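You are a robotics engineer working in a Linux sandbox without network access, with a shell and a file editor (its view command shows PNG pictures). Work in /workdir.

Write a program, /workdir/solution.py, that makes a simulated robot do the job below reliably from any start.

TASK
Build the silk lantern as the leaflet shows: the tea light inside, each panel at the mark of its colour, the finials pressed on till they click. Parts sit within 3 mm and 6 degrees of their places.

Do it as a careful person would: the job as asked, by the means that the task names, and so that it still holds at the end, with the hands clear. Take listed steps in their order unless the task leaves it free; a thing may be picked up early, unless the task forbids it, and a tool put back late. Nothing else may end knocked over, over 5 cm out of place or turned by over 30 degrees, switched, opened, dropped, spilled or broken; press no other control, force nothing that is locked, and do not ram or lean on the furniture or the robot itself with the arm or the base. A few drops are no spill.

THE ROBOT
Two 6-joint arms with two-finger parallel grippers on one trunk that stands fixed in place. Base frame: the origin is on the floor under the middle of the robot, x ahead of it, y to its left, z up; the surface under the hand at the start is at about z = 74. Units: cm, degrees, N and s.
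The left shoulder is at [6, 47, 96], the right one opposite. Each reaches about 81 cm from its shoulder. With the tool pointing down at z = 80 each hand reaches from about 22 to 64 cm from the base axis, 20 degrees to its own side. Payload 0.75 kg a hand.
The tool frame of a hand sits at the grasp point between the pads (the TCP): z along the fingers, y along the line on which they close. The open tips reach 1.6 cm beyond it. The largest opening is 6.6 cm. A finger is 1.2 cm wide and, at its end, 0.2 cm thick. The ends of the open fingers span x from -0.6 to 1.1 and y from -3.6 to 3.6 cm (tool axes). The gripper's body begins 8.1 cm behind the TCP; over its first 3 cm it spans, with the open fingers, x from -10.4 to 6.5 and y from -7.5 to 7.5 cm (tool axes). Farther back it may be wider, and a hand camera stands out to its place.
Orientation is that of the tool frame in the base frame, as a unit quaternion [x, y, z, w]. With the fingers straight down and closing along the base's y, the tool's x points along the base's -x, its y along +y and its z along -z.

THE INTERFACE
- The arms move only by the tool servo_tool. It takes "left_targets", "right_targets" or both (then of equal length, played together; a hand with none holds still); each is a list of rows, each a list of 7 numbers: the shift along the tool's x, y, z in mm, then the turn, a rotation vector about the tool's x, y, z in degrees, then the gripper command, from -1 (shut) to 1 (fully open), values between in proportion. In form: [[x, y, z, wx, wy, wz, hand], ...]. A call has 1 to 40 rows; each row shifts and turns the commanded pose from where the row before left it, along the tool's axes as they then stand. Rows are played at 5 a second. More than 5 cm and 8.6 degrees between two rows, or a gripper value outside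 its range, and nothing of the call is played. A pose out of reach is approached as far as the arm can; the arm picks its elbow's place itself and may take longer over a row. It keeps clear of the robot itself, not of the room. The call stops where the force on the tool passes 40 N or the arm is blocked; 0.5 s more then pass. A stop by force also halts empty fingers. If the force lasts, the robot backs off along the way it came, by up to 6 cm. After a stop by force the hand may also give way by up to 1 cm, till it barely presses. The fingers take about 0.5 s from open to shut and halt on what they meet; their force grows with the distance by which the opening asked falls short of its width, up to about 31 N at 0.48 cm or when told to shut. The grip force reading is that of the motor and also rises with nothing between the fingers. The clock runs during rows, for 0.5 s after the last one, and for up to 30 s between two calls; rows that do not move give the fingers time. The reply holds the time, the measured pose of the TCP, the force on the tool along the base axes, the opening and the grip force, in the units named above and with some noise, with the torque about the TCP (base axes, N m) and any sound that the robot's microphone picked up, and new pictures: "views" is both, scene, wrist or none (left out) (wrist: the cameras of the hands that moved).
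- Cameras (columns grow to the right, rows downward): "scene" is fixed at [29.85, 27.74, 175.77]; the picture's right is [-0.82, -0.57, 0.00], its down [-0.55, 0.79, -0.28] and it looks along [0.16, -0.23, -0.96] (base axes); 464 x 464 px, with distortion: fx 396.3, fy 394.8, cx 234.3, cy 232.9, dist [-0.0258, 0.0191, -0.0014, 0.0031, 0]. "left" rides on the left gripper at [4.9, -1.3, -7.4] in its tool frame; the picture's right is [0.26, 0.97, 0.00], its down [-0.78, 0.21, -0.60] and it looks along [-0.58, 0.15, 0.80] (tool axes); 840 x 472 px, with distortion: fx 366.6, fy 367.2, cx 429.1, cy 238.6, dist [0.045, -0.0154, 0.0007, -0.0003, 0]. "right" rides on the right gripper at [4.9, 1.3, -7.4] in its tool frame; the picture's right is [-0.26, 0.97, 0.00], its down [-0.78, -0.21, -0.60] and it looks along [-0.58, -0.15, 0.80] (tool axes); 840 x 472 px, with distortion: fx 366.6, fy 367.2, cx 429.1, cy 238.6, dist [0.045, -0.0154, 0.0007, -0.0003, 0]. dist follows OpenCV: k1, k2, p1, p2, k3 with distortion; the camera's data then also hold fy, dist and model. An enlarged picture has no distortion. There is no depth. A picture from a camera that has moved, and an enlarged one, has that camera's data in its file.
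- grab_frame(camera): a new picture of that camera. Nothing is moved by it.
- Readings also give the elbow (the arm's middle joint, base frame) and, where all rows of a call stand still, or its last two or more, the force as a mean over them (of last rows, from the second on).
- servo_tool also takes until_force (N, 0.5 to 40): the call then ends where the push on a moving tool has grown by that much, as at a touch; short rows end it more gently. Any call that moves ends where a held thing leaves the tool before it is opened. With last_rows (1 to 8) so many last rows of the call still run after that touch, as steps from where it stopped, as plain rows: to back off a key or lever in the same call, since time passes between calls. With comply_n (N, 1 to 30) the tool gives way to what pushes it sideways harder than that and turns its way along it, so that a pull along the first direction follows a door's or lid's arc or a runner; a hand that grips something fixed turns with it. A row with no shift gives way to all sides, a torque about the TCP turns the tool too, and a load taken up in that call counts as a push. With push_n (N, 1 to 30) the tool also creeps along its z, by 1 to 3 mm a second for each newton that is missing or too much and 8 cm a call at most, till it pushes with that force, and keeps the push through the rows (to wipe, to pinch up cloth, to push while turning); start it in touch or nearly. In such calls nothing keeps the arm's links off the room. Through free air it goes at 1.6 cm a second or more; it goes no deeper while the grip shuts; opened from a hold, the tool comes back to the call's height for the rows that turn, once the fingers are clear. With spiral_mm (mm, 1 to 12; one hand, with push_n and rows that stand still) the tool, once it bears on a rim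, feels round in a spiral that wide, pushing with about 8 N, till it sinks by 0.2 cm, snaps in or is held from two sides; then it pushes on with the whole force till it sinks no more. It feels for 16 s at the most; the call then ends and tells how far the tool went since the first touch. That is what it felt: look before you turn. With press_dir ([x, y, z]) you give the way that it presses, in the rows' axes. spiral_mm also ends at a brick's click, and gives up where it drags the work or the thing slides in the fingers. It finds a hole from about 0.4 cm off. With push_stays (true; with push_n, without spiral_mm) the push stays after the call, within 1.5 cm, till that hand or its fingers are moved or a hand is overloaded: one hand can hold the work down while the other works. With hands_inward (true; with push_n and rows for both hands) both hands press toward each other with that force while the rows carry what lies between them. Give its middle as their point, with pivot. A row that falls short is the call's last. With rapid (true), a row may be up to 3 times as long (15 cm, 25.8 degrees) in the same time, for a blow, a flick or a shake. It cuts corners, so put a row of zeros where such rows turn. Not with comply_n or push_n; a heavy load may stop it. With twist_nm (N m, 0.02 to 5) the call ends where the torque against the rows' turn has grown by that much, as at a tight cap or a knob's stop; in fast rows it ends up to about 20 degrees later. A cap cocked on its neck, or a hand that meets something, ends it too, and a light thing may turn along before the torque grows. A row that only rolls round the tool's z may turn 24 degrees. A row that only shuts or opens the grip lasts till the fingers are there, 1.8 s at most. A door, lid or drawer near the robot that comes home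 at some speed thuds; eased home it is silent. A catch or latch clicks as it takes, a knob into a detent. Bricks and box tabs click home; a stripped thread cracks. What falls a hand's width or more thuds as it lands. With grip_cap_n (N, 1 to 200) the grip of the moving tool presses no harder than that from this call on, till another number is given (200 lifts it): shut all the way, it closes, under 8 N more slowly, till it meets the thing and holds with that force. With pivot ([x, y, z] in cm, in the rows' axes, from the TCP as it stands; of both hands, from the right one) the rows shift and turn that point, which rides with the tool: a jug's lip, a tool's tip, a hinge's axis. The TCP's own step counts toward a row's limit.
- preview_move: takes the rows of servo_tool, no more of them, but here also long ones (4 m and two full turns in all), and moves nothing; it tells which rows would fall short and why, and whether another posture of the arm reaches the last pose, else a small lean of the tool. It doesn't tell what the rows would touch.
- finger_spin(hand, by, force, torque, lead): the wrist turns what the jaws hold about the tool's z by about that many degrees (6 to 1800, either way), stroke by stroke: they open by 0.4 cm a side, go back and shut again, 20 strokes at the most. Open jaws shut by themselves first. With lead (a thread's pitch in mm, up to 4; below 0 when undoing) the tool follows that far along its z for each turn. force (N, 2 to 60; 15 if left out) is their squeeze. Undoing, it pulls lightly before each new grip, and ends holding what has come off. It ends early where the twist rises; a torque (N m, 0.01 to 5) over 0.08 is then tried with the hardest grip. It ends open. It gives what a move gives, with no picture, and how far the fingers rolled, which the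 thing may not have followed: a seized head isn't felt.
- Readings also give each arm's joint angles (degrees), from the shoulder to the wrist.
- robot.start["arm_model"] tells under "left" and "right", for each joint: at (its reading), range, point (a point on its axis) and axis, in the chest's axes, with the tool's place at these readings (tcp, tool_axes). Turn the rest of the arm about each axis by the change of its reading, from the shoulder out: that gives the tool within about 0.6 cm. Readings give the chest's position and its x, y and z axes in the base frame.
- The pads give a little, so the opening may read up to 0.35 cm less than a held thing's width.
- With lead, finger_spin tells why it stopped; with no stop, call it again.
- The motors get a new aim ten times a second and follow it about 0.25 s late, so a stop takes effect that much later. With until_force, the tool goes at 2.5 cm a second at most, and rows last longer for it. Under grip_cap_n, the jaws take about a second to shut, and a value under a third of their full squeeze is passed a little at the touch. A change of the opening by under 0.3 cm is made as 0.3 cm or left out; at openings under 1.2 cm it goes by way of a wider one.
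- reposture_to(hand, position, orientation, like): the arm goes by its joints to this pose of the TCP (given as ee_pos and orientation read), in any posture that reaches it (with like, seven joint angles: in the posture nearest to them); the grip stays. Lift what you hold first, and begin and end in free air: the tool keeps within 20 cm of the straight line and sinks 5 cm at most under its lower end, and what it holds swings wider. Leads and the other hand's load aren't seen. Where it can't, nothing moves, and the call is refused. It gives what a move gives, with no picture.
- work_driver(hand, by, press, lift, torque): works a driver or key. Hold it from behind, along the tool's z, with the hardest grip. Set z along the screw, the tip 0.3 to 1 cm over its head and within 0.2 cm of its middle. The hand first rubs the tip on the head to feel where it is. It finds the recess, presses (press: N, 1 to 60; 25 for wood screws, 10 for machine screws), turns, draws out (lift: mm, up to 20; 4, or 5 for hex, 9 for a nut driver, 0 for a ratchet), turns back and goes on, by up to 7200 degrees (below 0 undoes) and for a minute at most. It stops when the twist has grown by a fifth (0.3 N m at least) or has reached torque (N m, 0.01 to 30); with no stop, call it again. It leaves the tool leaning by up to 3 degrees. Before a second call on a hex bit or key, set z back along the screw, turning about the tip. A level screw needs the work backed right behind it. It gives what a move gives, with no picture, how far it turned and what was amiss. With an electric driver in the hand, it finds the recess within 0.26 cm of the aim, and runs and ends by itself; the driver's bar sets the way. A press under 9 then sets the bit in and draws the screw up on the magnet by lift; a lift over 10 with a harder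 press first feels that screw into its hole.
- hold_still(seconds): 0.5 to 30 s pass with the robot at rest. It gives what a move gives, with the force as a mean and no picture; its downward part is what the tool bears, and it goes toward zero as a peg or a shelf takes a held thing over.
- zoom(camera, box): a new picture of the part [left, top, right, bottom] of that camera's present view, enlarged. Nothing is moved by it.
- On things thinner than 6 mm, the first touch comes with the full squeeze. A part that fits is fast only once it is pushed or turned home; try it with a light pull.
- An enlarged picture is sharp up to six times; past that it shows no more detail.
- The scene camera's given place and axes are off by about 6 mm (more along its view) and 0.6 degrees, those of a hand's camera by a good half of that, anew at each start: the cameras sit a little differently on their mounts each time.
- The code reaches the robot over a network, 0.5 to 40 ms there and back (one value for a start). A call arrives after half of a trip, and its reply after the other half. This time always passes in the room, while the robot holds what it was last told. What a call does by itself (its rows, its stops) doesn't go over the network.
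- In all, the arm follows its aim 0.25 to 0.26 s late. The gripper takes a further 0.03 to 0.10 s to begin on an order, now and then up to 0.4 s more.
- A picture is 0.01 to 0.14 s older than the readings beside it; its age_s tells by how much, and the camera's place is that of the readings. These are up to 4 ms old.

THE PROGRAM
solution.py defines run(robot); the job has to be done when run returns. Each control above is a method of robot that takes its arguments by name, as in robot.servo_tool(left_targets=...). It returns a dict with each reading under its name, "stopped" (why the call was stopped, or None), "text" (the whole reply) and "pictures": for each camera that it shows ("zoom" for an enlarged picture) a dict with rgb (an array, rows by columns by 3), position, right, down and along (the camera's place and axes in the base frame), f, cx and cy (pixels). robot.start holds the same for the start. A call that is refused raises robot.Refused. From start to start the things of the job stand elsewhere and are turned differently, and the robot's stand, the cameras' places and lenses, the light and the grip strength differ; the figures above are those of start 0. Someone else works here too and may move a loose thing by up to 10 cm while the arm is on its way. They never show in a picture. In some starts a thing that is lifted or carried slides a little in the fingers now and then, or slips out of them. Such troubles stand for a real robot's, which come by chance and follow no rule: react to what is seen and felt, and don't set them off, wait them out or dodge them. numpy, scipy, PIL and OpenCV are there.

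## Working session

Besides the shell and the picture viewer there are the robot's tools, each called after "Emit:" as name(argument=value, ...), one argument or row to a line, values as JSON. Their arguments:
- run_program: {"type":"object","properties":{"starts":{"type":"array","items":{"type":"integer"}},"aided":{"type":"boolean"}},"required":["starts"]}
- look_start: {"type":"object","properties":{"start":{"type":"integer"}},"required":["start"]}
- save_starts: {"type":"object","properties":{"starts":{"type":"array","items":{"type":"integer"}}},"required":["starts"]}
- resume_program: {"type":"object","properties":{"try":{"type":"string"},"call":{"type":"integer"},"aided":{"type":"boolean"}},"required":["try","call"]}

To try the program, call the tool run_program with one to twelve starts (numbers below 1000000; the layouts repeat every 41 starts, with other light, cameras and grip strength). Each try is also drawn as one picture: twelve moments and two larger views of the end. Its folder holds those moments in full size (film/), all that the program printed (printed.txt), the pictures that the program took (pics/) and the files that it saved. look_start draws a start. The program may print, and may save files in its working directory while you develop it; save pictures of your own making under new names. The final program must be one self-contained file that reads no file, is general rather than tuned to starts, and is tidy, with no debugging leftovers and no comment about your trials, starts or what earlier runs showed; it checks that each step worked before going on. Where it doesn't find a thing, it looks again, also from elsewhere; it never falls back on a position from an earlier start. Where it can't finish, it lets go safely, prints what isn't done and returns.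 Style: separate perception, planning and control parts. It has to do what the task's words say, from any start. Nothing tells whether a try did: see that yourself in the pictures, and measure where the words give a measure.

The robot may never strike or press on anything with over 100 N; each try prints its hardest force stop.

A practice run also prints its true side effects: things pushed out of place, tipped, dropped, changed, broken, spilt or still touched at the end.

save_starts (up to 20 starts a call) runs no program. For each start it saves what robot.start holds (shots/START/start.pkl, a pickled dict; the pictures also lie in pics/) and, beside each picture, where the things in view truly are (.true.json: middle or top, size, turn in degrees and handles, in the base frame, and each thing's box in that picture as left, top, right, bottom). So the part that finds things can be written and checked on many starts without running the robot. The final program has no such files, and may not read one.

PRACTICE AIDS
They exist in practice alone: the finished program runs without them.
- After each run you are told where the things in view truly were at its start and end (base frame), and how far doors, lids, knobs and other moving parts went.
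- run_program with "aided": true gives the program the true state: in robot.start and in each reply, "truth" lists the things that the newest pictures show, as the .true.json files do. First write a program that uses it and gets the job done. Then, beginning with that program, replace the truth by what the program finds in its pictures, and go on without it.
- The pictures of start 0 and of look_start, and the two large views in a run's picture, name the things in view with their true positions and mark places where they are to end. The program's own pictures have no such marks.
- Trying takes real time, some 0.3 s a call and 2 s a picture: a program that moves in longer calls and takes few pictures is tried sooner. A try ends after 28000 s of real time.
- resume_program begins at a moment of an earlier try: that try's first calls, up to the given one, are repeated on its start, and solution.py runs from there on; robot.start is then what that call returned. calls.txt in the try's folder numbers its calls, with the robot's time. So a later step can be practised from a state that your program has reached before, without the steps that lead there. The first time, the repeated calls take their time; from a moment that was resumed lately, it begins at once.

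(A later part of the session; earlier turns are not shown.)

```bash
cd /workdir; cat src/f_planning.py
```

```text
# =============================================================================
# Planning
# =============================================================================

class Trouble(Exception):
    """A step did not go as planned."""


DOWN = np.diag([-1., 1, -1])


def grasp(point, tilt, depth):
    """A tool pose that closes along a thing's y, with `point` on the pads, `depth` from their tips.

    A positive tilt puts the camera on the hand's high side.
    """
    rotation = turn(EY * tilt * DEG) @ DOWN
    return pose_of(point - rotation @ (Gripper.PAD_MIDDLE, 0, Gripper.TIP - depth), rotation)


def backed(pose, distance):
    """A tool pose drawn back along the fingers."""
    return pose @ pose_of(-EZ * distance)


def raised(poses, height):
    return pose_of(EZ * height) @ poses


def both_ways(*tilts):
    return sorted({*tilts, *(-tilt for tilt in tilts)})


# Per kind of part: its width in the grip, the opening to take it with, the lift that frees it,
# how far above its seat it first meets the lantern, and its grasps with what each costs in sight.
Handling = namedtuple("Handling", "width opening lift entry play grasps")
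HANDLING = {
    "base": Handling(.6, 2.6, 1., 0, 0,
                     [(flat_pose(ROD_SPOT, ROD_SPOT, 0, k * np.pi / 4) @ grasp(EZ * z, tilt, .6), z / 4)
                      for z in (9, 12.2) for k in range(8) for tilt in (-25, 0, 15, 30, 45)]),
    "light": Handling(3.8, 5.4, 1.5, PLATE_TOP - RECESS, .08,
                      [(grasp(EZ * 1.4, tilt, .55), 0) for tilt in both_ways(0, 10, 20, 30, 45, 90)]),
    "post": Handling(2.2, 4.2, 1.5, ROD_TOP - SEAT, .06,
                     [(grasp(EZ * 8.2, tilt, .9), max(0, -8 - tilt, tilt - 20) / 15)
                      for tilt in both_ways(0, 8, 15, 22, 30, 38, 46, 90)]),
    "panel": Handling(.3, 2.4, 2.5, SEAT + POST_HEIGHT - PLATE_TOP, .04,
                      [(grasp(np.array([x, 0, 8.3]), tilt, .8), (x + 2) / 5 + max(0, -tilt) / 20)
                       for x in (-2, -1, 0, 1, 2) for tilt in both_ways(0, 10, 20, 30, 40)]),
    "frame": Handling(3.0, 4.4, 1.5, ROD_TOP - SEAT - POST_HEIGHT, .06,
                      [(grasp(np.array([0, y, .5]), tilt, .35), abs(tilt) / 20)
                       for y in (5.1, -5.1) for tilt in both_ways(0, 10, 20, 30)]),
    "finial": Handling(1.8, 3.2, 1.5, ROD_TOP - SEAT - POST_HEIGHT - FRAME_THICK, .06,
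                       [(grasp(EZ * .9, tilt, .65 - min(abs(tilt), 45) / 300), max(0, tilt + 20) / 30)
                        for tilt in both_ways(0, 10, 20, 32, 45, 60, 90, 110)])}
HOVER, APPROACH = 4.5, 2.
# Poses at which the lower edge of the shut finger tips bears on the top of a finial.
PRESSES = np.array([grasp(EZ * FINIAL_HEIGHT, tilt, 0) @ pose_of(EX * .4 * np.sign(tilt))
                    for tilt in both_ways(0, 10, 20, 32)])


class Obstacles:
    """Solid boxes and a floor, for measuring how much room is left around a set of balls."""

    # The robot's own deck and the columns of its arms.
    ROBOT = np.array([((0, 0, 63.3), (17.8, 70, 20)), ((6, 47, 96), (9, 9, 13)), ((6, -47, 96), (9, 9, 13))])

    def __init__(self, solids):
        solids = [*solids, (self.ROBOT, np.eye(4))]
        frames = np.array([pose @ pose_of(centre) for boxes, pose in solids for centre, _ in boxes])
        self.centres, self.axes = frames[:, :3, 3], frames[:, :3, :3]
        self.halves = np.array([half for boxes, _ in solids for _, half in boxes])

    def room(self, balls, pose, floor=TABLE):
        points, radii = carry(pose, balls[:, :3]), balls[:, 3]
        low, high = points.min(axis=0) - 4, points.max(axis=0) + 4
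        extent = np.einsum("nij,nj->ni", np.abs(self.axes), self.halves)
        near = np.all((self.centres + extent > low) & (self.centres - extent < high), axis=1)
        outside = np.abs((points - self.centres[near, None]) @ self.axes[near]) - self.halves[near, None]
        distances = norm(np.maximum(outside, 0), axis=2) + np.minimum(outside.max(axis=2), 0)
        return min(np.min(distances - radii, initial=3), np.min(points[:, 2] - radii) - floor)


# One carry: the arm, the turn under which the thing is taken, the grasp, the pose to bring it to,
# which of the goals that is (None for a stop on the way), and the cost of all that is still to do.
Leg = namedtuple("Leg", "limb variant grasp target goal cost")


class Planner:
    """Chooses where to look from, how to take and bring the parts, and the ways between."""

    RELAY, TRAIL = 4., 24.
    CLEAR_HEIGHT = TABLE + 15.5

    def __init__(self, scene, eyes):
        self.scene, self.eyes, self.stands, self.setbacks = scene, eyes, {}, []

    def shun(self, tool):
        """Notes a tool pose at which something went wrong, so that others are tried first."""
        self.setbacks = [*self.setbacks[-5:], tool]

    @staticmethod
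    def strain(limb, tools):
        """Grows as the joints near their limits or the arm is stretched, and is infinite beyond that."""
        margin = limb.kinematics.margin(limb.joints_for(tools))
        spare = np.maximum(limb.kinematics.SPAN - norm(limb.kinematics.wrist(tools), axis=-1), 0)
        return np.where(margin > 0, np.exp(-np.abs(margin) / (7 * DEG)) + 3 * np.exp(-spare / .9), np.inf)

    def effort(self, limb, tools, rise):
        """The cost of working at tool poses, from which the hand has to rise and to draw back."""
        tilt = np.arccos(np.clip(-tools[..., 2, 2], -1, 1))
        cost, down = np.full(tilt.shape, np.inf), tilt < 56 * DEG
        tools = tools[down]
        cost[down] = (tilt[down] / (30 * DEG)) ** 2 + np.max(
            [self.strain(limb, poses) for poses in (tools, raised(tools, rise), backed(tools, HOVER))], axis=0)
        for setback in self.setbacks:
            cost[down] += 2 * np.exp(-np.sum(((tools - setback) * (2, 2, 2, .5)) ** 2, axis=(1, 2)))
        return cost

    @staticmethod
    def hand_fits(obstacles, tool, opening, rise, floor=TABLE, least=0.):
        balls = Gripper.balls(opening)
        poses = [tool, *(backed(tool, back) for back in (1.5, 3, HOVER)),
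                 *(raised(tool, height) for height in np.arange(rise, 0, -2.5))]
        return all(obstacles.room(balls, pose, floor) > least for pose in poses)

    def footing(self, thing, tools, opening):
        """A cost for grasps whose finger tips come down lower than a board, but not over bare table."""
        tips = np.array([(Gripper.PAD_MIDDLE, side * (opening / 2 + .1), Gripper.TIP) for side in (1, -1)])
        tips = tips @ tools[..., :3, :3].swapaxes(-1, -2) + tools[..., None, :3, 3]
        room = self.eyes.read_cells(self.room_on_table(thing, 1)[1], tips)
        return np.sum((tips[..., 2] < TABLE + BOARD_THICK + .2) * np.exp(-room / .5), axis=-1)

    # ---- Carrying -------------------------------------------------------------------------------

    def room_on_table(self, but, rim=5):
        """For each cell of the table, the distance to the nearest one that may not be bare."""
        cells, bare = table_grid(self.eyes.CELL), self.eyes.bare_table()
        for thing in sorted(self.scene.known(), key=lambda thing: thing is not but):
            if thing.parent is None:
                outline = (carry(thing.pose(), thing.shape.point)[:, 1::-1] - cells[0, 0, 1::-1]) / self.eyes.CELL
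                hull = cv2.convexHull(np.round(outline).astype(np.int32))
                cv2.fillConvexPoly(bare, hull, int(thing is but))
                if thing is but:
                    cv2.polylines(bare, [hull], True, 1, rim)
        return cells, cv2.distanceTransform(np.pad(bare, 1), cv2.DIST_L2, 5)[1:-1, 1:-1] * self.eyes.CELL

    def stops(self, thing):
        """Poses on the bare table at which a thing can be set down to be taken anew."""
        (cells, room), shape = self.room_on_table(thing), thing.shape
        on_its_side = abs(thing.pose()[2, 2]) < .75
        points = cells[room > 2 + (shape.radius if on_its_side else np.abs(shape.point[:, :2]).max() * 1.4)]
        reaches = np.array([norm((points - limb.kinematics.shoulder)[:, :2], axis=1) for limb in self.scene.limbs.values()])
        points = points[np.argsort(np.abs(reaches.min(axis=0) - 47) + .15 * norm(points - thing.centre(), axis=1))]
        points = points[distinct(points, 7, 14)]
        stops = [flat_pose(*point, yaw * DEG) for point in points for yaw in ((0,) if shape.round else (0, 30, 60))]
        if on_its_side:
            side = lying(shape.height, HANDLING[thing.kind].width / 2)
            stops += [flat_pose(*point, yaw * DEG) @ side for point in points[:4] for yaw in range(0, 360, 45)]
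        return stops

    def lift(self, thing):
        """How far a part has to be lifted to come free."""
        handling = HANDLING[thing.kind]
        return handling.entry + APPROACH if thing.parent is self.scene.base else handling.lift

    def carrying(self, thing, goals):
        """The next leg of the best way to bring a thing to one of the goal poses."""
        scene, handling, symmetries = self.scene, HANDLING[thing.kind], thing.shape.symmetries
        limbs, holder = list(scene.limbs.values()), scene.holder(thing)
        grasps, handicaps = map(list, zip(*handling.grasps))
        if holder:
            grasps.append(inverse(thing.local))
            handicaps.append(handicaps[np.argmin([norm(each - grasps[-1]) for each in grasps[:-1]])])
        places = np.array([thing.pose(), *goals, *([] if thing.kind == "panel" else self.stops(thing))])
        is_goal = (np.arange(len(places)) > 0) & (np.arange(len(places)) <= len(goals))
        rises = np.where(is_goal, handling.entry + APPROACH, handling.lift)
        rises[0] = self.lift(thing)
        tools = (places[:, None] @ symmetries)[:, :, None] @ np.array(grasps)
        costs = np.array([[self.effort(limb, *place) for place in zip(tools, rises)] for limb in limbs])
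        costs[:, is_goal] += handicaps
        costs[:, 0] += self.footing(thing, tools[0], handling.opening)
        floors = (thing.shape.point @ places[:, 2, :3].T).min(axis=0) + places[:, 2, 3]
        if holder:
            costs[..., -1][[limb is not holder for limb in limbs]] = costs[:, 0] = np.inf
            costs[limbs.index(holder), 0, 0, -1] = 0
        obstacles, cleared = Obstacles(scene.solids(but=(thing, *limbs))), set()
        while True:
            least = costs.min(axis=2)
            legs = (least[:, :, None] + least[:, None]).transpose(1, 2, 0, 3).reshape(len(places), len(places), -1)
            to_go, prices = np.where(is_goal, 0, np.inf), legs.min(axis=2)
            for _ in range(2):
                to_go = np.where(is_goal, 0, self.RELAY + np.min(prices + to_go, axis=1))
            to_go[0] = np.inf
            cost, here, ends = np.min(prices[0] + to_go), 0, []
            if not np.isfinite(cost):
                raise Trouble(f"no way to bring the {thing.name} to its place")
            while not is_goal[here]:
                there = np.argmin(prices[here] + to_go)
                arm, hold = divmod(legs[here, there].argmin(), len(grasps))
                ends += [(arm, place, costs[arm, place, :, hold].argmin(), hold) for place in (here, there)]
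                here = there
            for end in ends[bool(holder):]:
                if end not in cleared and not self.hand_fits(obstacles, tools[end[1:]], handling.opening, rises[end[1]],
                                                             floors[end[1]], -.3 if holder and end[3] == len(grasps) - 1 else 0):
                    costs[:, end[1], end[2], end[3]] = np.inf
                    break
                cleared.add(end)
            else:
                (arm, _, variant, hold), (_, place, turned, _) = ends[:2]
                return Leg(limbs[arm], symmetries[variant], grasps[hold], places[place] @ symmetries[turned],
                           place - 1 if is_goal[place] else None, cost)

    def pressing(self, finial):
        """The arm and the pose, in a finial's frame, with which to press on it."""
        limbs, holds = list(self.scene.limbs.values()), (finial.shape.symmetries[:, None] @ PRESSES).reshape(-1, 4, 4)
        tools, obstacles = finial.pose() @ holds, Obstacles(self.scene.solids(but=(finial, *limbs)))
        costs = np.array([self.effort(limb, tools, APPROACH) for limb in limbs])
        for arm, hold in zip(*np.unravel_index(np.argsort(costs, axis=None), costs.shape)):
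            if np.isfinite(costs[arm, hold]) and self.hand_fits(obstacles, tools[hold], 0, APPROACH):
                return limbs[arm], holds[hold]
        raise Trouble("no way to press on the finial")

    # ---- The place of the base ------------------------------------------------------------------

    def awkwardness(self, bases, jobs):
        """For poses of the base, what it would cost to do some jobs: a part, its seat and a weight each."""
        total, limbs = np.zeros(len(bases)), self.scene.limbs.values()
        for thing, seat, weight in jobs:
            handling, symmetries = HANDLING[thing.kind], thing.shape.symmetries
            grasps, handicaps = map(np.array, zip(*handling.grasps))
            holds = symmetries[::1 + len(symmetries) // 8, None] @ grasps if thing.shape.round else symmetries[:, None] @ grasps
            picks = np.array([self.effort(limb, thing.pose() @ holds, handling.lift).min(axis=0) for limb in limbs])
            if thing.kind != "panel":
                picks = np.minimum(picks, picks.min() + self.RELAY)
            goals = bases @ seat
            puts = np.array([self.effort(limb, goals[:, None, None] @ holds, handling.entry + APPROACH + .5).min(axis=1)
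                             for limb in limbs]) + handicaps
            shoulder = min((limb.kinematics.shoulder for limb in limbs), key=lambda point: norm(point - thing.centre()))
            total += weight * np.minimum((picks[:, None] + puts).min(axis=(0, 2)),
                                         norm((goals[:, :3, 3] - shoulder)[:, :2], axis=1).clip(50) - 38)
        return total

    def trails(self, corner, count):
        """Random ways of one rod with two straight legs each, and how the base would trail behind it."""
        base, rng = self.scene.base.pose(), self.eyes.rng
        rod = carry(base, SEATS["post"][corner][:3, 3])[:2]
        ends = rng.uniform((22, -18), (base[0, 3] + 8, 20), (count, 2))
        bends = (rod + ends) / 2 + rng.normal(size=(count, 2)) * rng.uniform(0, 5, (count, 1))
        rods = np.concatenate([np.linspace(rod + 0 * ends, bends, 10, endpoint=False), np.linspace(bends, ends, 11)])
        headings = [np.full(count, np.arctan2(*(rod - base[:2, 3])[::-1]))]
        for dx, dy in np.diff(rods, axis=0).transpose(0, 2, 1):
            headings.append(headings[-1] + (np.cos(headings[-1]) * dy - np.sin(headings[-1]) * dx) / self.TRAIL)
        headings = np.array(headings)[..., None]
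        centres = rods - ROD_SPOT * 2 ** .5 * np.concatenate([np.cos(headings), np.sin(headings)], axis=-1)
        cloud = np.concatenate([centres, headings - headings[0] + yaw_of(base)], axis=-1).transpose(1, 0, 2)
        return flat_poses(cloud.reshape(-1, 3), TABLE).reshape(count, -1, 4, 4)

    def sliding(self, jobs):
        """How to drag the base by a rod to where the arms reach it better, or None.

        The leg comes with the shifts of the hand along the way.
        """
        scene, handling, room = self.scene, HANDLING["base"], self.room_on_table(self.scene.base)[1]
        limbs, start = list(scene.limbs.values()), scene.base.pose()
        rim = at_height(np.linspace(square(7.4), np.roll(square(7.4), 1, 0), 6, endpoint=False).reshape(-1, 2), 0)
        options = []
        for corner in range(4):
            ways = self.trails(corner, 1500)
            outlines = rim @ ways[..., :2, :3].swapaxes(-1, -2) + ways[..., None, :2, 3]
            space = self.eyes.read_cells(room, outlines).min(axis=2)
            fine = np.flatnonzero((space.min(axis=1) >= min(1.2, space[0, 0])) & (space[:, -1] > 1.4))
            fine = fine[np.argsort(ways[fine, -1, 0, 3] + .5 * np.abs(ways[fine, -1, 1, 3]))]
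            ends = np.c_[ways[fine, -1, :2, 3], 12 * ways[fine, -1, :2, 0]]
            options += [(corner, ways[k], space[k, -1]) for k in fine[distinct(ends, 1.3, 70)]]
        present, *costs = self.awkwardness(np.array([start, *(way[-1] for _, way, _ in options)]), jobs)
        costs = np.add(costs, [1 / space for *_, space in options])
        obstacles = Obstacles(scene.solids(but=limbs))
        grasps, handicaps = map(np.array, zip(*handling.grasps))
        for k in np.argsort(costs)[:np.sum(costs < present - 1.5)]:
            corner, way, _ = options[k]
            shifts = (way @ SEATS["post"][corner] - start @ SEATS["post"][corner]) * np.outer((1, 1, 0, 0), (0, 0, 0, 1))
            tools = start @ QUARTERS[corner] @ grasps
            prices = np.array([self.effort(limb, tools + shifts[::5, None], HOVER).max(axis=0) + handicaps for limb in limbs])
            for arm, hold in zip(*np.unravel_index(np.argsort(prices, axis=None), prices.shape)):
                if np.isfinite(prices[arm, hold]) and self.hand_fits(obstacles, tools[hold], handling.opening, 0):
                    return Leg(limbs[arm], QUARTERS[corner], grasps[hold], way[-1], None, costs[k]), shifts[:, :3, 3]
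        return None

    # ---- Ways -----------------------------------------------------------------------------------

    def load(self, limb, gap):
        """Balls around a hand and what it holds, in the tool frame, and what is in their way."""
        held, balls = self.scene.held(limb), [Gripper.balls(gap)]
        for thing in held:
            lining = np.vstack([box_balls(centre, half, .9, .2) for centre, half in thing.shape.boxes])
            balls.append(np.c_[carry(thing.local, lining[:, :3]), lining[:, 3]])
        return np.vstack(balls), Obstacles(self.scene.solids(but=(limb, *held)))

    def lifts(self, limb, joints, balls):
        """Postures above the given one, the first being itself, each with its lowest point."""
        tool, postures = limb.tool_at(joints), [joints]
        inward = limb.kinematics.shoulder - tool[:3, 3]
        inward = np.r_[inward[:2], 0] / norm(inward[:2])
        amounts = np.arange(0, 16, 1.)
        for height in (3, 6, 9, 12, 15, 19):
            high = raised(tool, height)
            for poses in ([shifted(high, inward * amount) for amount in amounts],
                          [nudged(high, np.r_[0, 0, 0, np.cross(EZ, inward) * amount / 20]) for amount in amounts]):
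                solutions = limb.joints_for(np.array(poses))
                fine = np.flatnonzero(limb.kinematics.margin(solutions) > 0)
                if len(fine) and not np.allclose(solutions[fine[0]], postures[-1]):
                    postures.append(solutions[fine[0]])
        return [(posture, np.min(carry(limb.tool_at(posture), balls[:, :3])[:, 2])) for posture in postures]

    def route(self, limb, goal, gap):
        """Joint postures that lead clear of everything to a tool pose, high up if it is far."""
        start, end = limb.joints, limb.joints_for(goal)
        if not limb.kinematics.margin(end) > -6 * DEG:
            raise Trouble("out of reach")
        balls, obstacles = self.load(limb, gap)
        ends = [(pose[:3, 3], obstacles.room(balls, pose)) for pose in (limb.tool.pose(), goal)]

        def length(a, b):
            step = step_between(limb.tool_at(a), limb.tool_at(b))
            return norm(step[:3]) + 10 * np.abs(b - a).max()

        shortfalls = {}

        def shortfall(a, b):
            if (a.tobytes(), b.tobytes()) not in shortfalls:
                poses = [limb.tool_at(joints) for joints in np.linspace(a, b, 2 + int(length(a, b) / 1.2))]
                shortfalls[a.tobytes(), b.tobytes()] = max(
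                    min(1.5, *(room - .15 + .2 * norm(pose[:3, 3] - point) for point, room in ends))
                    - obstacles.room(balls, pose) for pose in poses)
            return shortfalls[a.tobytes(), b.tobytes()]

        options = []
        for (first, low1), (second, low2) in itertools.product(*(self.lifts(limb, joints, balls) for joints in (start, end))):
            span = norm((limb.tool_at(first) - limb.tool_at(second))[:2, 3])
            lowness = max(0, self.CLEAR_HEIGHT - low1) + max(0, self.CLEAR_HEIGHT - low2)
            cost = length(start, first) + length(first, second) + length(second, end) + lowness * np.clip(span / 4 - 1, 0, 3)
            options.append((cost, [start, first, second, end]))
        options = [way for _, way in sorted(options, key=lambda option: option[0])][:60]
        for tolerance in (0, .5, 1.):
            for way in options:
                if all(shortfall(way[k], way[k + 1]) <= tolerance for k in (0, 2, 1)):
                    return [b for a, b in zip(way, way[1:]) if a is not b]
        raise Trouble("no clear way")

    # ---- Viewpoints -----------------------------------------------------------------------------

    def standpoints(self, limb):
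        """Tool poses in reach, high above the table."""
        if limb.name not in self.stands:
            poses = np.array([
                pose_of(limb.kinematics.shoulder * (1, 1, 0)) @ spin(EZ, -limb.kinematics.side * bearing * DEG)
                @ pose_of((radius, 0, z)) @ spin(EY, -tilt * DEG) @ pose_of(rotation=DOWN)
                for bearing in range(-4, 70, 9) for radius in range(26, 63, 6) for z in (94, 101) for tilt in (0, 22)])
            poses = (poses[:, None] @ np.array([spin(EZ, k * np.pi / 6) for k in range(12)])).reshape(-1, 4, 4)
            fine = (self.strain(limb, poses) < .5) & (poses[:, 0, 3] > 22) & (poses[:, 0, 3] < 58)
            self.stands[limb.name] = poses[fine]
        return self.stands[limb.name]

    def sight(self, limb, tools, points):
        """How well each point is seen from each tool pose with the hand open, from 0 to 1."""
        cameras, lens = tools @ limb.camera.local, self.eyes.lenses[limb.name]
        rays = (points - cameras[:, None, :3, 3]).astype(np.float32)
        local, distances = rays @ cameras[:, :3, :3].astype(np.float32), norm(rays, axis=2)
        shown = lens.shows(lens.project(local)) & (local[..., 2] > 3)
        return shown * (rays[..., 2] / distances) ** 2 / (1 + (distances / 38) ** 4)

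    def viewpoint(self, limb, points, weights, used):
        """The tool pose with the best sight of the weighted points that differs from those used."""
        tools = self.standpoints(limb)
        worth = np.concatenate([self.sight(limb, part, points) @ weights for part in np.array_split(tools, 8)])
        joints = limb.joints_for(tools)
        worth /= 1 + .06 * np.abs(joints - limb.joints).max(axis=1)
        for view in used:
            if view.limb is limb:
                apart = norm((joints - view.joints) * [2, 2, 2, 1, 1, .5], axis=1)
                worth *= 1 - .6 * np.exp(-(apart / .5) ** 2)
        return tools[worth.argmax()], worth.max()

    def outlook(self, limb, points, other_eyes, distances, rises, hands=()):
        """A pose from which a hand sees some points near by and otherwise than other eyes do, or None.

        The hands are the boxes and poses of the other hand while it works there.
        """
        lens, middle = self.eyes.lenses[limb.name], points.mean(axis=0)
        home = np.arctan2(*(limb.kinematics.shoulder - middle)[1::-1])
        aim = spin(EX, np.arctan2(100 - lens.centre[1], lens.focal[1]))
        cameras = np.array([
            pose_of(middle) @ spin(EZ, home + bearing * DEG) @ spin(EY, -rise * DEG) @ pose_of(EX * distance)
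            @ spin(EY, -np.pi / 2) for bearing in range(-180, 180, 18) for rise in rises for distance in distances])
        rolls = np.array([spin(EZ, k * np.pi / 6) @ aim for k in range(12)])
        stands = np.concatenate([[limb.tool.pose()], (cameras[:, None] @ rolls).reshape(-1, 4, 4) @ inverse(limb.camera.local)])
        stands = stands[self.strain(limb, stands) < .8]
        if hands:
            stands = stands[(stands[:, 1, 3] - middle[1]) * limb.kinematics.side > 7]
        eyes = (stands @ limb.camera.local)[:, :3, 3]
        rays = middle - eyes
        worth = np.min([norm(np.cross(rays, middle - eye), axis=1) / norm(middle - eye) for eye in other_eyes], axis=0)
        worth /= norm(rays, axis=1) ** 1.6
        travel = np.abs(limb.joints_for(stands) - limb.joints).max(axis=1)
        worth *= (self.sight(limb, stands, points) > 0).mean(axis=1) ** 2 / (1 + .1 * travel + .5 * (travel > 1e-3))
        limbs = self.scene.limbs.values()
        solids = self.scene.solids(but=(*limbs, *filter(self.scene.holder, self.scene.things)))
        obstacles, balls = Obstacles([*solids, *hands]), Gripper.balls(Gripper.OPEN)
        for k in np.argsort(-worth)[:300]:
            hidden = np.any([blocked(carry(inverse(pose), eyes[k]), carry(inverse(pose), points), boxes, 0)
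                             for boxes, pose in [*solids, *hands[:1]]], axis=0)
            if hidden.mean() < .3 and obstacles.room(balls, stands[k], TABLE + 1.5) > 2.5:
                return stands[k]
        return None
```

```bash
cd /workdir; cat src/a_geometry.py src/b_shapes.py
```

```text
"""Builds the silk lantern: tea light, four posts, four panels, top frame, four finials.

The parts of the program:
  geometry    poses and the kinematics of the arms
  shapes      models of the parts and of the hand
  perception  fits the models to the hand cameras' pictures; a Kalman filter holds
              the poses of all things together with the errors of the arms' readings
  planning    grasps, resting places and paths that are in reach and clear
  control     moves the arms and makes up for the friction of their joints
  task        the steps of the leaflet, each one checked before the next

Lengths are in cm and angles in radians. A pose is a 4 x 4 matrix.
"""
import itertools
from collections import namedtuple
from contextlib import contextmanager, suppress

import cv2
import numpy as np
from scipy.ndimage import gaussian_filter1d
from scipy.optimize import lsq_linear
from scipy.spatial.transform import Rotation

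# =============================================================================
# Geometry
# =============================================================================

DEG = np.pi / 180
EX, EY, EZ = np.eye(3)
norm = np.linalg.norm


def turn(rotvec):
    return cv2.Rodrigues(np.asarray(rotvec, float))[0]


def rotvec(rotation):
    return Rotation.from_matrix(rotation).as_rotvec()


def pose_of(position=(0, 0, 0), rotation=None):
    pose = np.eye(4)
    pose[:3, 3] = position
    if rotation is not None:
        pose[:3, :3] = rotation
    return pose


def spin(axis, angle):
    return pose_of(rotation=turn(axis * angle))


def flat_pose(x, y, z, yaw):
    return pose_of((x, y, z), turn(EZ * yaw))


def inverse(pose):
    rotation = pose[:3, :3].T
    return pose_of(-rotation @ pose[:3, 3], rotation)


def carry(pose, points):
    return np.asarray(points) @ pose[:3, :3].T + pose[:3, 3]


def shifted(pose, shift):
    return pose_of(pose[:3, 3] + shift, pose[:3, :3])


def nudged(pose, step):
    """The pose shifted by step[:3] and turned by step[3:] about its own origin."""
    return pose_of(pose[:3, 3] + step[:3], turn(step[3:]) @ pose[:3, :3])


def step_between(start, end):
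    return np.r_[end[:3, 3] - start[:3, 3], rotvec(end[:3, :3] @ start[:3, :3].T)]


def lever(offset):
    """Maps a step at one point of a body to the step at the point `offset` further on."""
    x, y, z = offset
    matrix = np.eye(6)
    matrix[:3, 3:] = [[0, z, -y], [-z, 0, x], [y, -x, 0]]
    return matrix


def both_axes(rotation):
    return np.kron(np.eye(2), rotation)


def yaw_of(pose):
    return np.arctan2(pose[1, 0], pose[0, 0])


def tilt_of(pose):
    return np.arccos(np.clip(pose[2, 2], -1, 1))


def wrapped(angle, period=2 * np.pi):
    return (angle + period / 2) % period - period / 2


def between(start, end, part):
    return nudged(start, part * step_between(start, end))


class Kinematics:
    """One arm: waist, shoulder, elbow, forearm roll, wrist pitch and wrist roll."""

    AXES = np.array([EZ, EY, EY, EZ, EY, EZ])
    LINKS = np.array([[0, 0, 0], [6, 0, 30], [0, 0, 30], [0, 0, 0], [0, 0, 20], [0, 0, 0.]])
    LOW = np.array([-170, -95, 26, -170, 14, -165]) * DEG
    HIGH = np.array([170, 66, 150, 170, 120, 165]) * DEG
    SPAN = 60.1

    def __init__(self, name):
        self.side = 1 if name == "left" else -1
        self.shoulder = np.array([6, 47 * self.side, 96.])
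        self.signs = np.array([-self.side, 1, 1, -self.side, 1, -self.side])

    def from_readings(self, degrees):
        return np.delete(degrees, 2) * self.signs * DEG

    def to_readings(self, joints):
        return np.insert(joints * self.signs / DEG, 2, 0)

    def chain(self, joints):
        """The tool's pose and its Jacobian."""
        rotation, point, axes, points = np.eye(3), self.shoulder, [], []
        for angle, axis, link in zip(joints, self.AXES, self.LINKS):
            axes.append(rotation @ axis)
            points.append(point)
            rotation = rotation @ turn(axis * angle)
            point = point + rotation @ link
        jacobian = np.c_[np.cross(axes, point - np.array(points)), axes].T
        return pose_of(point, rotation), jacobian

    def tool(self, joints):
        return self.chain(joints)[0]

    def wrist(self, poses):
        """Where the wrist is, seen from the shoulder."""
        return poses[..., :3, 3] - self.LINKS[4, 2] * poses[..., :3, 2] - self.shoulder

    def solve(self, poses):
        """The joint angles for one or many tool poses; NaN where one is too far away."""
        upper, fore = norm(self.LINKS[1]), norm(self.LINKS[2])
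        kink = np.arctan2(self.LINKS[1, 0], self.LINKS[1, 2])
        x, y, z = np.moveaxis(self.wrist(poses), -1, 0)
        cosine = (x * x + y * y + z * z - upper ** 2 - fore ** 2) / (2 * upper * fore)
        waist, bend = np.arctan2(y, x), np.arccos(np.where(np.abs(cosine) <= 1, cosine, np.nan))
        lean = np.arctan2(np.hypot(x, y), z) - np.arctan2(fore * np.sin(bend), upper + fore * cosine)
        cw, sw, cp, sp = np.cos(waist), np.sin(waist), np.cos(lean + bend), np.sin(lean + bend)
        forearm = np.stack([cw * cp, sw * cp, -sp, -sw, cw, 0 * sw, cw * sp, sw * sp, cp], axis=-1)
        m = forearm.reshape(*waist.shape, 3, 3) @ poses[..., :3, :3]
        return np.stack([waist, lean - kink, bend + kink, np.arctan2(m[..., 1, 2], m[..., 0, 2]),
                         np.arccos(np.clip(m[..., 2, 2], -1, 1)),
                         np.arctan2(m[..., 2, 1], -m[..., 2, 0])], axis=-1)

    def margin(self, joints):
        """How far the joints are inside their working range; negative outside it."""
        return np.nan_to_num(np.minimum(joints - self.LOW, self.HIGH - joints).min(axis=-1), nan=-1.)


# =============================================================================
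# Shapes
# =============================================================================

TABLE = 74.0
PLATE_TOP, RECESS, SEAT, ROD_TOP, ROD_SPOT = 1.8, 1.2, 1.4, 12.65, 5.0
POST_HEIGHT, PANEL_HEIGHT, PANEL_HALF = 9.5, 9.0, 4.25
FRAME_THICK, BOARD_THICK, FINIAL_HEIGHT = 0.8, 0.8, 2.1
COLOURS = ("yellow", "red", "black", "blue")

# Directions in log RGB in which a material stands out from what is around it.
BRIGHT = np.ones(3) / 3
STANDS_OUT = {"gold": np.array([.5, .3, -.8]), "yellow": np.array([.3, .5, -.8]),
              "red": np.array([.8, -.6, -.2]), "blue": np.array([-.7, -.1, .8]),
              "black": -BRIGHT}
ANY = np.zeros(3)


def square(half, x=0., y=0., half_y=None):
    return np.array([[1, -1], [1, 1], [-1, 1], [-1, -1]]) * [half, half_y or half] + [x, y]


class Shape:
    """A thing's edges, coloured spots and solid boxes, in its own frame.

    Each edge sample knows the two faces that meet there, which tell from where it is seen,
    and may know on which side of it the colour is stronger in the direction of its key.
    """

    SPACING = 0.2
    FIELDS = ("point", "tangent", "face1", "face2", "side", "key", "crease", "length", "line")

    def __init__(self, turns=1, flips=False, height=0.):
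        self.rows, self.boxes, self.spots = [], [], []
        self.round, self.height = turns > 4, height
        upends = [np.eye(4), pose_of(EZ * height, turn(EX * np.pi))][:1 + flips]
        self.symmetries = np.array([upend @ spin(EZ, 2 * np.pi * k / turns)
                                    for upend in upends for k in range(turns)])

    def edge(self, start, end, face1, face2, key=ANY, side=None, crease=True, line=None):
        start, end = np.array(start, float), np.array(end, float)
        length = norm(end - start)
        count = int(np.ceil(length / self.SPACING))
        side = -(face1 + face2) if side is None else side
        line = len(self.rows) if line is None else line
        for part in (np.arange(count) + .5) / count:
            self.rows.append((start + part * (end - start), (end - start) / length, face1, face2,
                              side, key, crease, length / count, line))

    def prism(self, outline, bottom, top, frame=np.eye(4), key=ANY, crease=True, foot=True):
        """Edges of an upright prism; its outline runs anticlockwise, a hole's clockwise."""
        corners, up = carry(frame, np.c_[outline, np.zeros(len(outline))]), frame[:3, 2]
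        walls = np.cross(np.roll(corners, -1, axis=0) - corners, up)
        walls /= norm(walls, axis=1, keepdims=True)
        for i, (a, b) in enumerate(zip(corners, np.roll(corners, -1, axis=0))):
            self.edge(a + top * up, b + top * up, up, walls[i], key, crease=crease)
            if foot:
                self.edge(a + bottom * up, b + bottom * up, -up, walls[i], key, crease=crease)
            if np.cross(walls[i - 1], walls[i]) @ up > 0:
                self.edge(a + bottom * up, a + top * up, walls[i - 1], walls[i], key,
                          crease=crease)

    def decal(self, corners, face, key):
        """A flat outline, anticlockwise about its face, with the key stronger inside."""
        for a, b in zip(corners, np.roll(corners, -1, axis=0)):
            self.edge(a, b, face, face, key, side=np.cross(face, b - a))

    def ring(self, centre, radius, face, key=ANY):
        angles = np.linspace(0, 2 * np.pi, 12 + int(20 * radius), endpoint=False)
        across = turn(EX * np.pi) if face[2] < 0 else np.eye(3)
        corners = centre + radius * 1.005 * np.c_[np.cos(angles), np.sin(angles), 0 * angles] @ across
        first = len(self.rows)
        for i, (a, b) in enumerate(zip(corners, np.roll(corners, -1, axis=0))):
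            self.edge(a, b, face, face, key, np.cross(face, b - a), line=first + 4 * i // len(angles))

    def lathe(self, profile, x=0., y=0., key=ANY, creases=(), sides=48):
        """A turned body; the profile lists (radius, height) from the bottom up."""
        profile, first = np.array(profile, float), len(self.rows)
        slopes = np.diff(profile, axis=0)
        slopes /= norm(slopes, axis=1, keepdims=True)

        def at(i, angle):
            return [x + profile[i, 0] * np.cos(angle), y + profile[i, 0] * np.sin(angle), profile[i, 1]]

        def face(i, angle):
            return np.array([slopes[i, 1] * np.cos(angle), slopes[i, 1] * np.sin(angle), -slopes[i, 0]])

        half = np.pi / sides
        for angle in np.arange(sides) * 2 * half:
            for i in range(len(slopes)):
                if slopes[i, 1] > 0:
                    self.edge(at(i, angle), at(i + 1, angle), face(i, angle - half),
                              face(i, angle + half), key, crease=False)
                if i:
                    self.edge(at(i, angle), at(i, angle + 2 * half), face(i - 1, angle + half),
                              face(i, angle + half), key, crease=i in creases,
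                              line=first + 4 * i + int(angle / np.pi * 2))

    def box(self, centre, half, frame=np.eye(4)):
        self.boxes.append((carry(frame, centre), np.abs(frame[:3, :3] @ half)))

    def paint(self, material, points, face=ANY):
        self.spots += [(point, face, material) for point in np.array(points, float)]

    def finish(self):
        for name, column in zip(self.FIELDS, zip(*self.rows)):
            setattr(self, name, np.array(column))
        if self.spots:
            self.spot, self.facing, self.material = map(np.array, zip(*self.spots))
        self.boxes = np.array(self.boxes).reshape(-1, 2, 3)
        low, high = self.point.min(axis=0), self.point.max(axis=0)
        self.middle, self.radius = (low + high) / 2, norm(high - low) / 2
        return self


QUARTERS = [spin(EZ, k * np.pi / 2) for k in range(4)]

# Where the parts belong, in the frame of the base.
SEATS = {"light": [pose_of(EZ * RECESS)],
         "post": [quarter @ pose_of((ROD_SPOT, ROD_SPOT, SEAT)) for quarter in QUARTERS],
         "panel": [quarter @ flat_pose(ROD_SPOT, 0, PLATE_TOP, np.pi / 2) for quarter in QUARTERS],
         "frame": [pose_of(EZ * (SEAT + POST_HEIGHT))],
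         "finial": [quarter @ pose_of((ROD_SPOT, ROD_SPOT, SEAT + POST_HEIGHT + FRAME_THICK))
                    for quarter in QUARTERS]}


def at_height(outline, z):
    return np.c_[outline, np.full(len(outline), z)]


def base_shape():
    shape = Shape(4)
    shape.prism(square(7.4), 0, PLATE_TOP)
    shape.box((0, 0, PLATE_TOP / 2), (7.4, 7.4, PLATE_TOP / 2))
    for quarter in QUARTERS:
        mark = PLATE_TOP + .03
        shape.decal(carry(quarter, at_height(square(.85, 6.45, 0, 2.15), mark)), EZ, BRIGHT)
        shape.decal(carry(quarter, at_height(square(.7, 6.45, 0, 2.0), mark)), EZ, -BRIGHT)
        shape.decal(carry(quarter, at_height(square(1.18, ROD_SPOT, ROD_SPOT), PLATE_TOP)), EZ, ANY)
        x, y, _ = carry(quarter, (ROD_SPOT, ROD_SPOT, 0))
        shape.lathe([(.3, PLATE_TOP), (.3, ROD_TOP - .1), (.2, ROD_TOP), (0, ROD_TOP)], x, y,
                    creases=(2,), sides=20)
        shape.box((x, y, ROD_TOP / 2), (.26, .26, ROD_TOP / 2))
        shape.paint("brown", carry(quarter, at_height(
            [(3, 0), (2.5, 2.5), (6.7, 3), (6.7, -3), (6.8, 6.8), (0.8, 0.8)], PLATE_TOP)))
        shape.paint("not brown", carry(quarter, [(6.45, 0, mark), (6.45, 1.2, mark), (6.45, -1.2, mark)]))
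    return shape.finish()


def post_shape():
    shape, half, groove, core = Shape(4, True, POST_HEIGHT), 1.1, .21, .7
    side = at_height([(half, -half), (half, -groove), (core, -groove), (core, groove), (half, groove)], 0)
    outline = np.vstack([carry(quarter, side) for quarter in QUARTERS])[:, :2]
    shape.prism(outline, 0, POST_HEIGHT)
    shape.box((0, 0, POST_HEIGHT / 2), (core, core, POST_HEIGHT / 2))
    for z, face in ((POST_HEIGHT, EZ), (0, -EZ)):
        shape.ring(EZ * z, .37, face, -BRIGHT)
        shape.paint("shade", [(0, 0, z)] * 2, face)
        shape.paint("wood", at_height(square(.7), z), face)
    for quarter in QUARTERS:
        wing, face = (half - groove) / 2, quarter[:3, 0]
        shape.box((half - wing, half - wing, POST_HEIGHT / 2), (wing, wing, POST_HEIGHT / 2), quarter)
        for z in (2, 5, 8):
            shape.paint("wood", carry(quarter, [(half, .65, z), (half, -.65, z)]), face)
            shape.paint("shade", carry(quarter, [(half - .1, 0, z)]), face)
    return shape.finish()


def panel_shape(colour):
    shape, middle, border = Shape(2, False, PANEL_HEIGHT), PANEL_HEIGHT / 2, .8
    upright = spin(EX, np.pi / 2)
    shape.prism(square(PANEL_HALF, 0, middle, middle), -.15, .15, upright, STANDS_OUT[colour], False)
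    for frame in (upright, spin(EZ, np.pi) @ upright):
        window = at_height(square(PANEL_HALF - border, 0, middle, middle - border), .15)
        shape.decal(carry(frame, window), frame[:3, 2], -STANDS_OUT[colour])
    shape.box((0, 0, middle), (PANEL_HALF, .15, middle))
    rim, top = PANEL_HALF - border / 2, PANEL_HEIGHT - border / 2
    shape.paint(colour, [(x, 0, top) for x in np.linspace(-rim, rim, 7)])
    shape.paint(colour, [(x, 0, z) for x in (-rim, rim) for z in (3, 5, 7)])
    shape.paint("not " + colour, [(x, y, PANEL_HEIGHT + .5) for x in (-2, 2) for y in (-1, 1)])
    return shape.finish()


def frame_shape():
    shape = Shape(4, False, FRAME_THICK)
    shape.prism(square(6.6), 0, FRAME_THICK)
    shape.prism(square(3.6)[::-1], 0, FRAME_THICK)
    for quarter in QUARTERS:
        shape.ring(carry(quarter, (ROD_SPOT, ROD_SPOT, FRAME_THICK)), .38, EZ)
        shape.box((5.1, 0, FRAME_THICK / 2), (1.5, 6.6, FRAME_THICK / 2), quarter)
        shape.paint("brown", carry(quarter, at_height(
            [(4.2, 0), (6, 0), (4.2, 3), (6, 3), (4.2, -3), (6, -3), (6, 6)], FRAME_THICK)))
        shape.paint("not brown", carry(quarter, at_height([(2.2, 0), (2, 2)], FRAME_THICK)))
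    return shape.finish()


def finial_shape():
    shape = Shape(24, False, FINIAL_HEIGHT)
    shape.lathe([(0, 0), (.89, 0), (.89, 1.4), (.75, 1.8), (.4, FINIAL_HEIGHT), (0, FINIAL_HEIGHT)],
                key=STANDS_OUT["gold"], creases=(1, 4))
    shape.ring(EZ * 0, .35, -EZ, -BRIGHT)
    shape.box((0, 0, 1.0), (.7, .7, 1.0))
    shape.paint("gold", [(0, 0, .5), (0, 0, 1), (0, 0, 1.6), *at_height(square(.4), 1)])
    return shape.finish()


def light_shape():
    shape = Shape(24, False, 1.9)
    shape.lathe([(0, 0), (1.9, 0), (1.9, 1.9), (0, 1.9)], creases=(1, 2))
    shape.box((0, 0, .95), (1.4, 1.4, .95))
    shape.box((0, 0, 2.8), (.3, .3, 1.0))
    shape.paint("flame", [(0, 0, 2.7), (0, 0, 3.1)])
    shape.paint("white", [*at_height(square(.9), 1.9), *at_height(square(1.1), .8)])
    return shape.finish()


class Gripper:
    """The hand in its tool frame."""

    TIP, PAD_MIDDLE, OPEN = 1.65, .3, 6.6
    # A finger from its tip to its knuckle: z, the least and the greatest x, its thickness.
    FINGER = np.array([(TIP, -.2, .8, .2), (-4.1, -2.25, 2.0, 2.6)])
    KNUCKLE = np.array([(-4.1, -2.25, 2.0, 2.6), (-4.7, -2.5, 2.8, 2.6), (-5.3, -2.7, 3.05, 2.6),
                        (-6.2, -3.0, 2.8, 2.6)])
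    # The edges of a finger that its camera sees, and the side on which the finger lies.
    EDGES = (((.789, .195, TIP), (1.646, 1.93, -2.5), -EX), ((-.15, 0, TIP), (.75, 0, TIP), -EZ),
             ((-.19, -.015, TIP), (-1.663, .389, -2.5), EY))
    # Centres and half sizes of the rail, the camera, the bracket opposite it and the wrist.
    BODY = np.array([((0, 0, -8.9), (2.0, 7.5, 1.4)), ((4.9, 0, -8.4), (1.7, 2.8, 1.6)),
                     ((-6.5, 0, -11.8), (3.9, 3.2, 2.3)), ((0, 0, -15), (4, 4, 5))])

    @staticmethod
    def corners(sections, gap, side):
        return np.array([(x, side * (gap / 2 + y), z) for z, low, high, thick in sections
                         for x in (low, high) for y in (0, thick)])

    @classmethod
    def shape(cls, gap):
        shape = Shape()
        for mirror in ((1, 1, 1), (1, -1, 1)):
            for start, end, into in cls.EDGES:
                shape.edge((start + EY * gap / 2) * mirror, (end + EY * gap / 2) * mirror,
                           EX - EZ, EX - EZ, -BRIGHT, side=into * mirror)
        return shape.finish()

    @classmethod
    def boxes(cls, gap):
        return np.concatenate([cls.BODY, [((.3, side * (gap / 2 + half), z), (2 * half, half, 2.3))
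                                          for side in (1, -1) for z, half in ((-.7, .8), (-5.3, 1.4))]])

    @classmethod
    def balls(cls, gap):
        """Balls (x, y, z, radius) that line the hand, with the room to be left around it."""
        sections = np.vstack([cls.FINGER, cls.KNUCKLE[1:]])[::-1]
        balls = []
        for z in np.arange(cls.TIP, -7, -.55):
            low, high, thick = (np.interp(z, sections[:, 0], sections[:, k]) for k in (1, 2, 3))
            room = min(.03 + .1 * (cls.TIP - z), .45)
            balls += [(x, side * (gap / 2 + y), z, room) for side in (1, -1) for y in (0, thick)
                      for x in np.linspace(low, high, 2 + int((high - low) / .8))]
        return np.vstack([balls] + [box_balls(centre, half - .5, 1.3, .9) for centre, half in cls.BODY])


def box_balls(centre, half, spacing, radius):
    """Balls on the surface of a box."""
    axes = [np.linspace(-1, 1, 2 + int(2 * size / spacing)) for size in half]
    grid = np.stack(np.meshgrid(*axes), axis=-1).reshape(-1, 3)
    points = centre + half * grid[np.abs(grid).max(axis=1) == 1]
    return np.c_[points, np.full(len(points), radius)]
```

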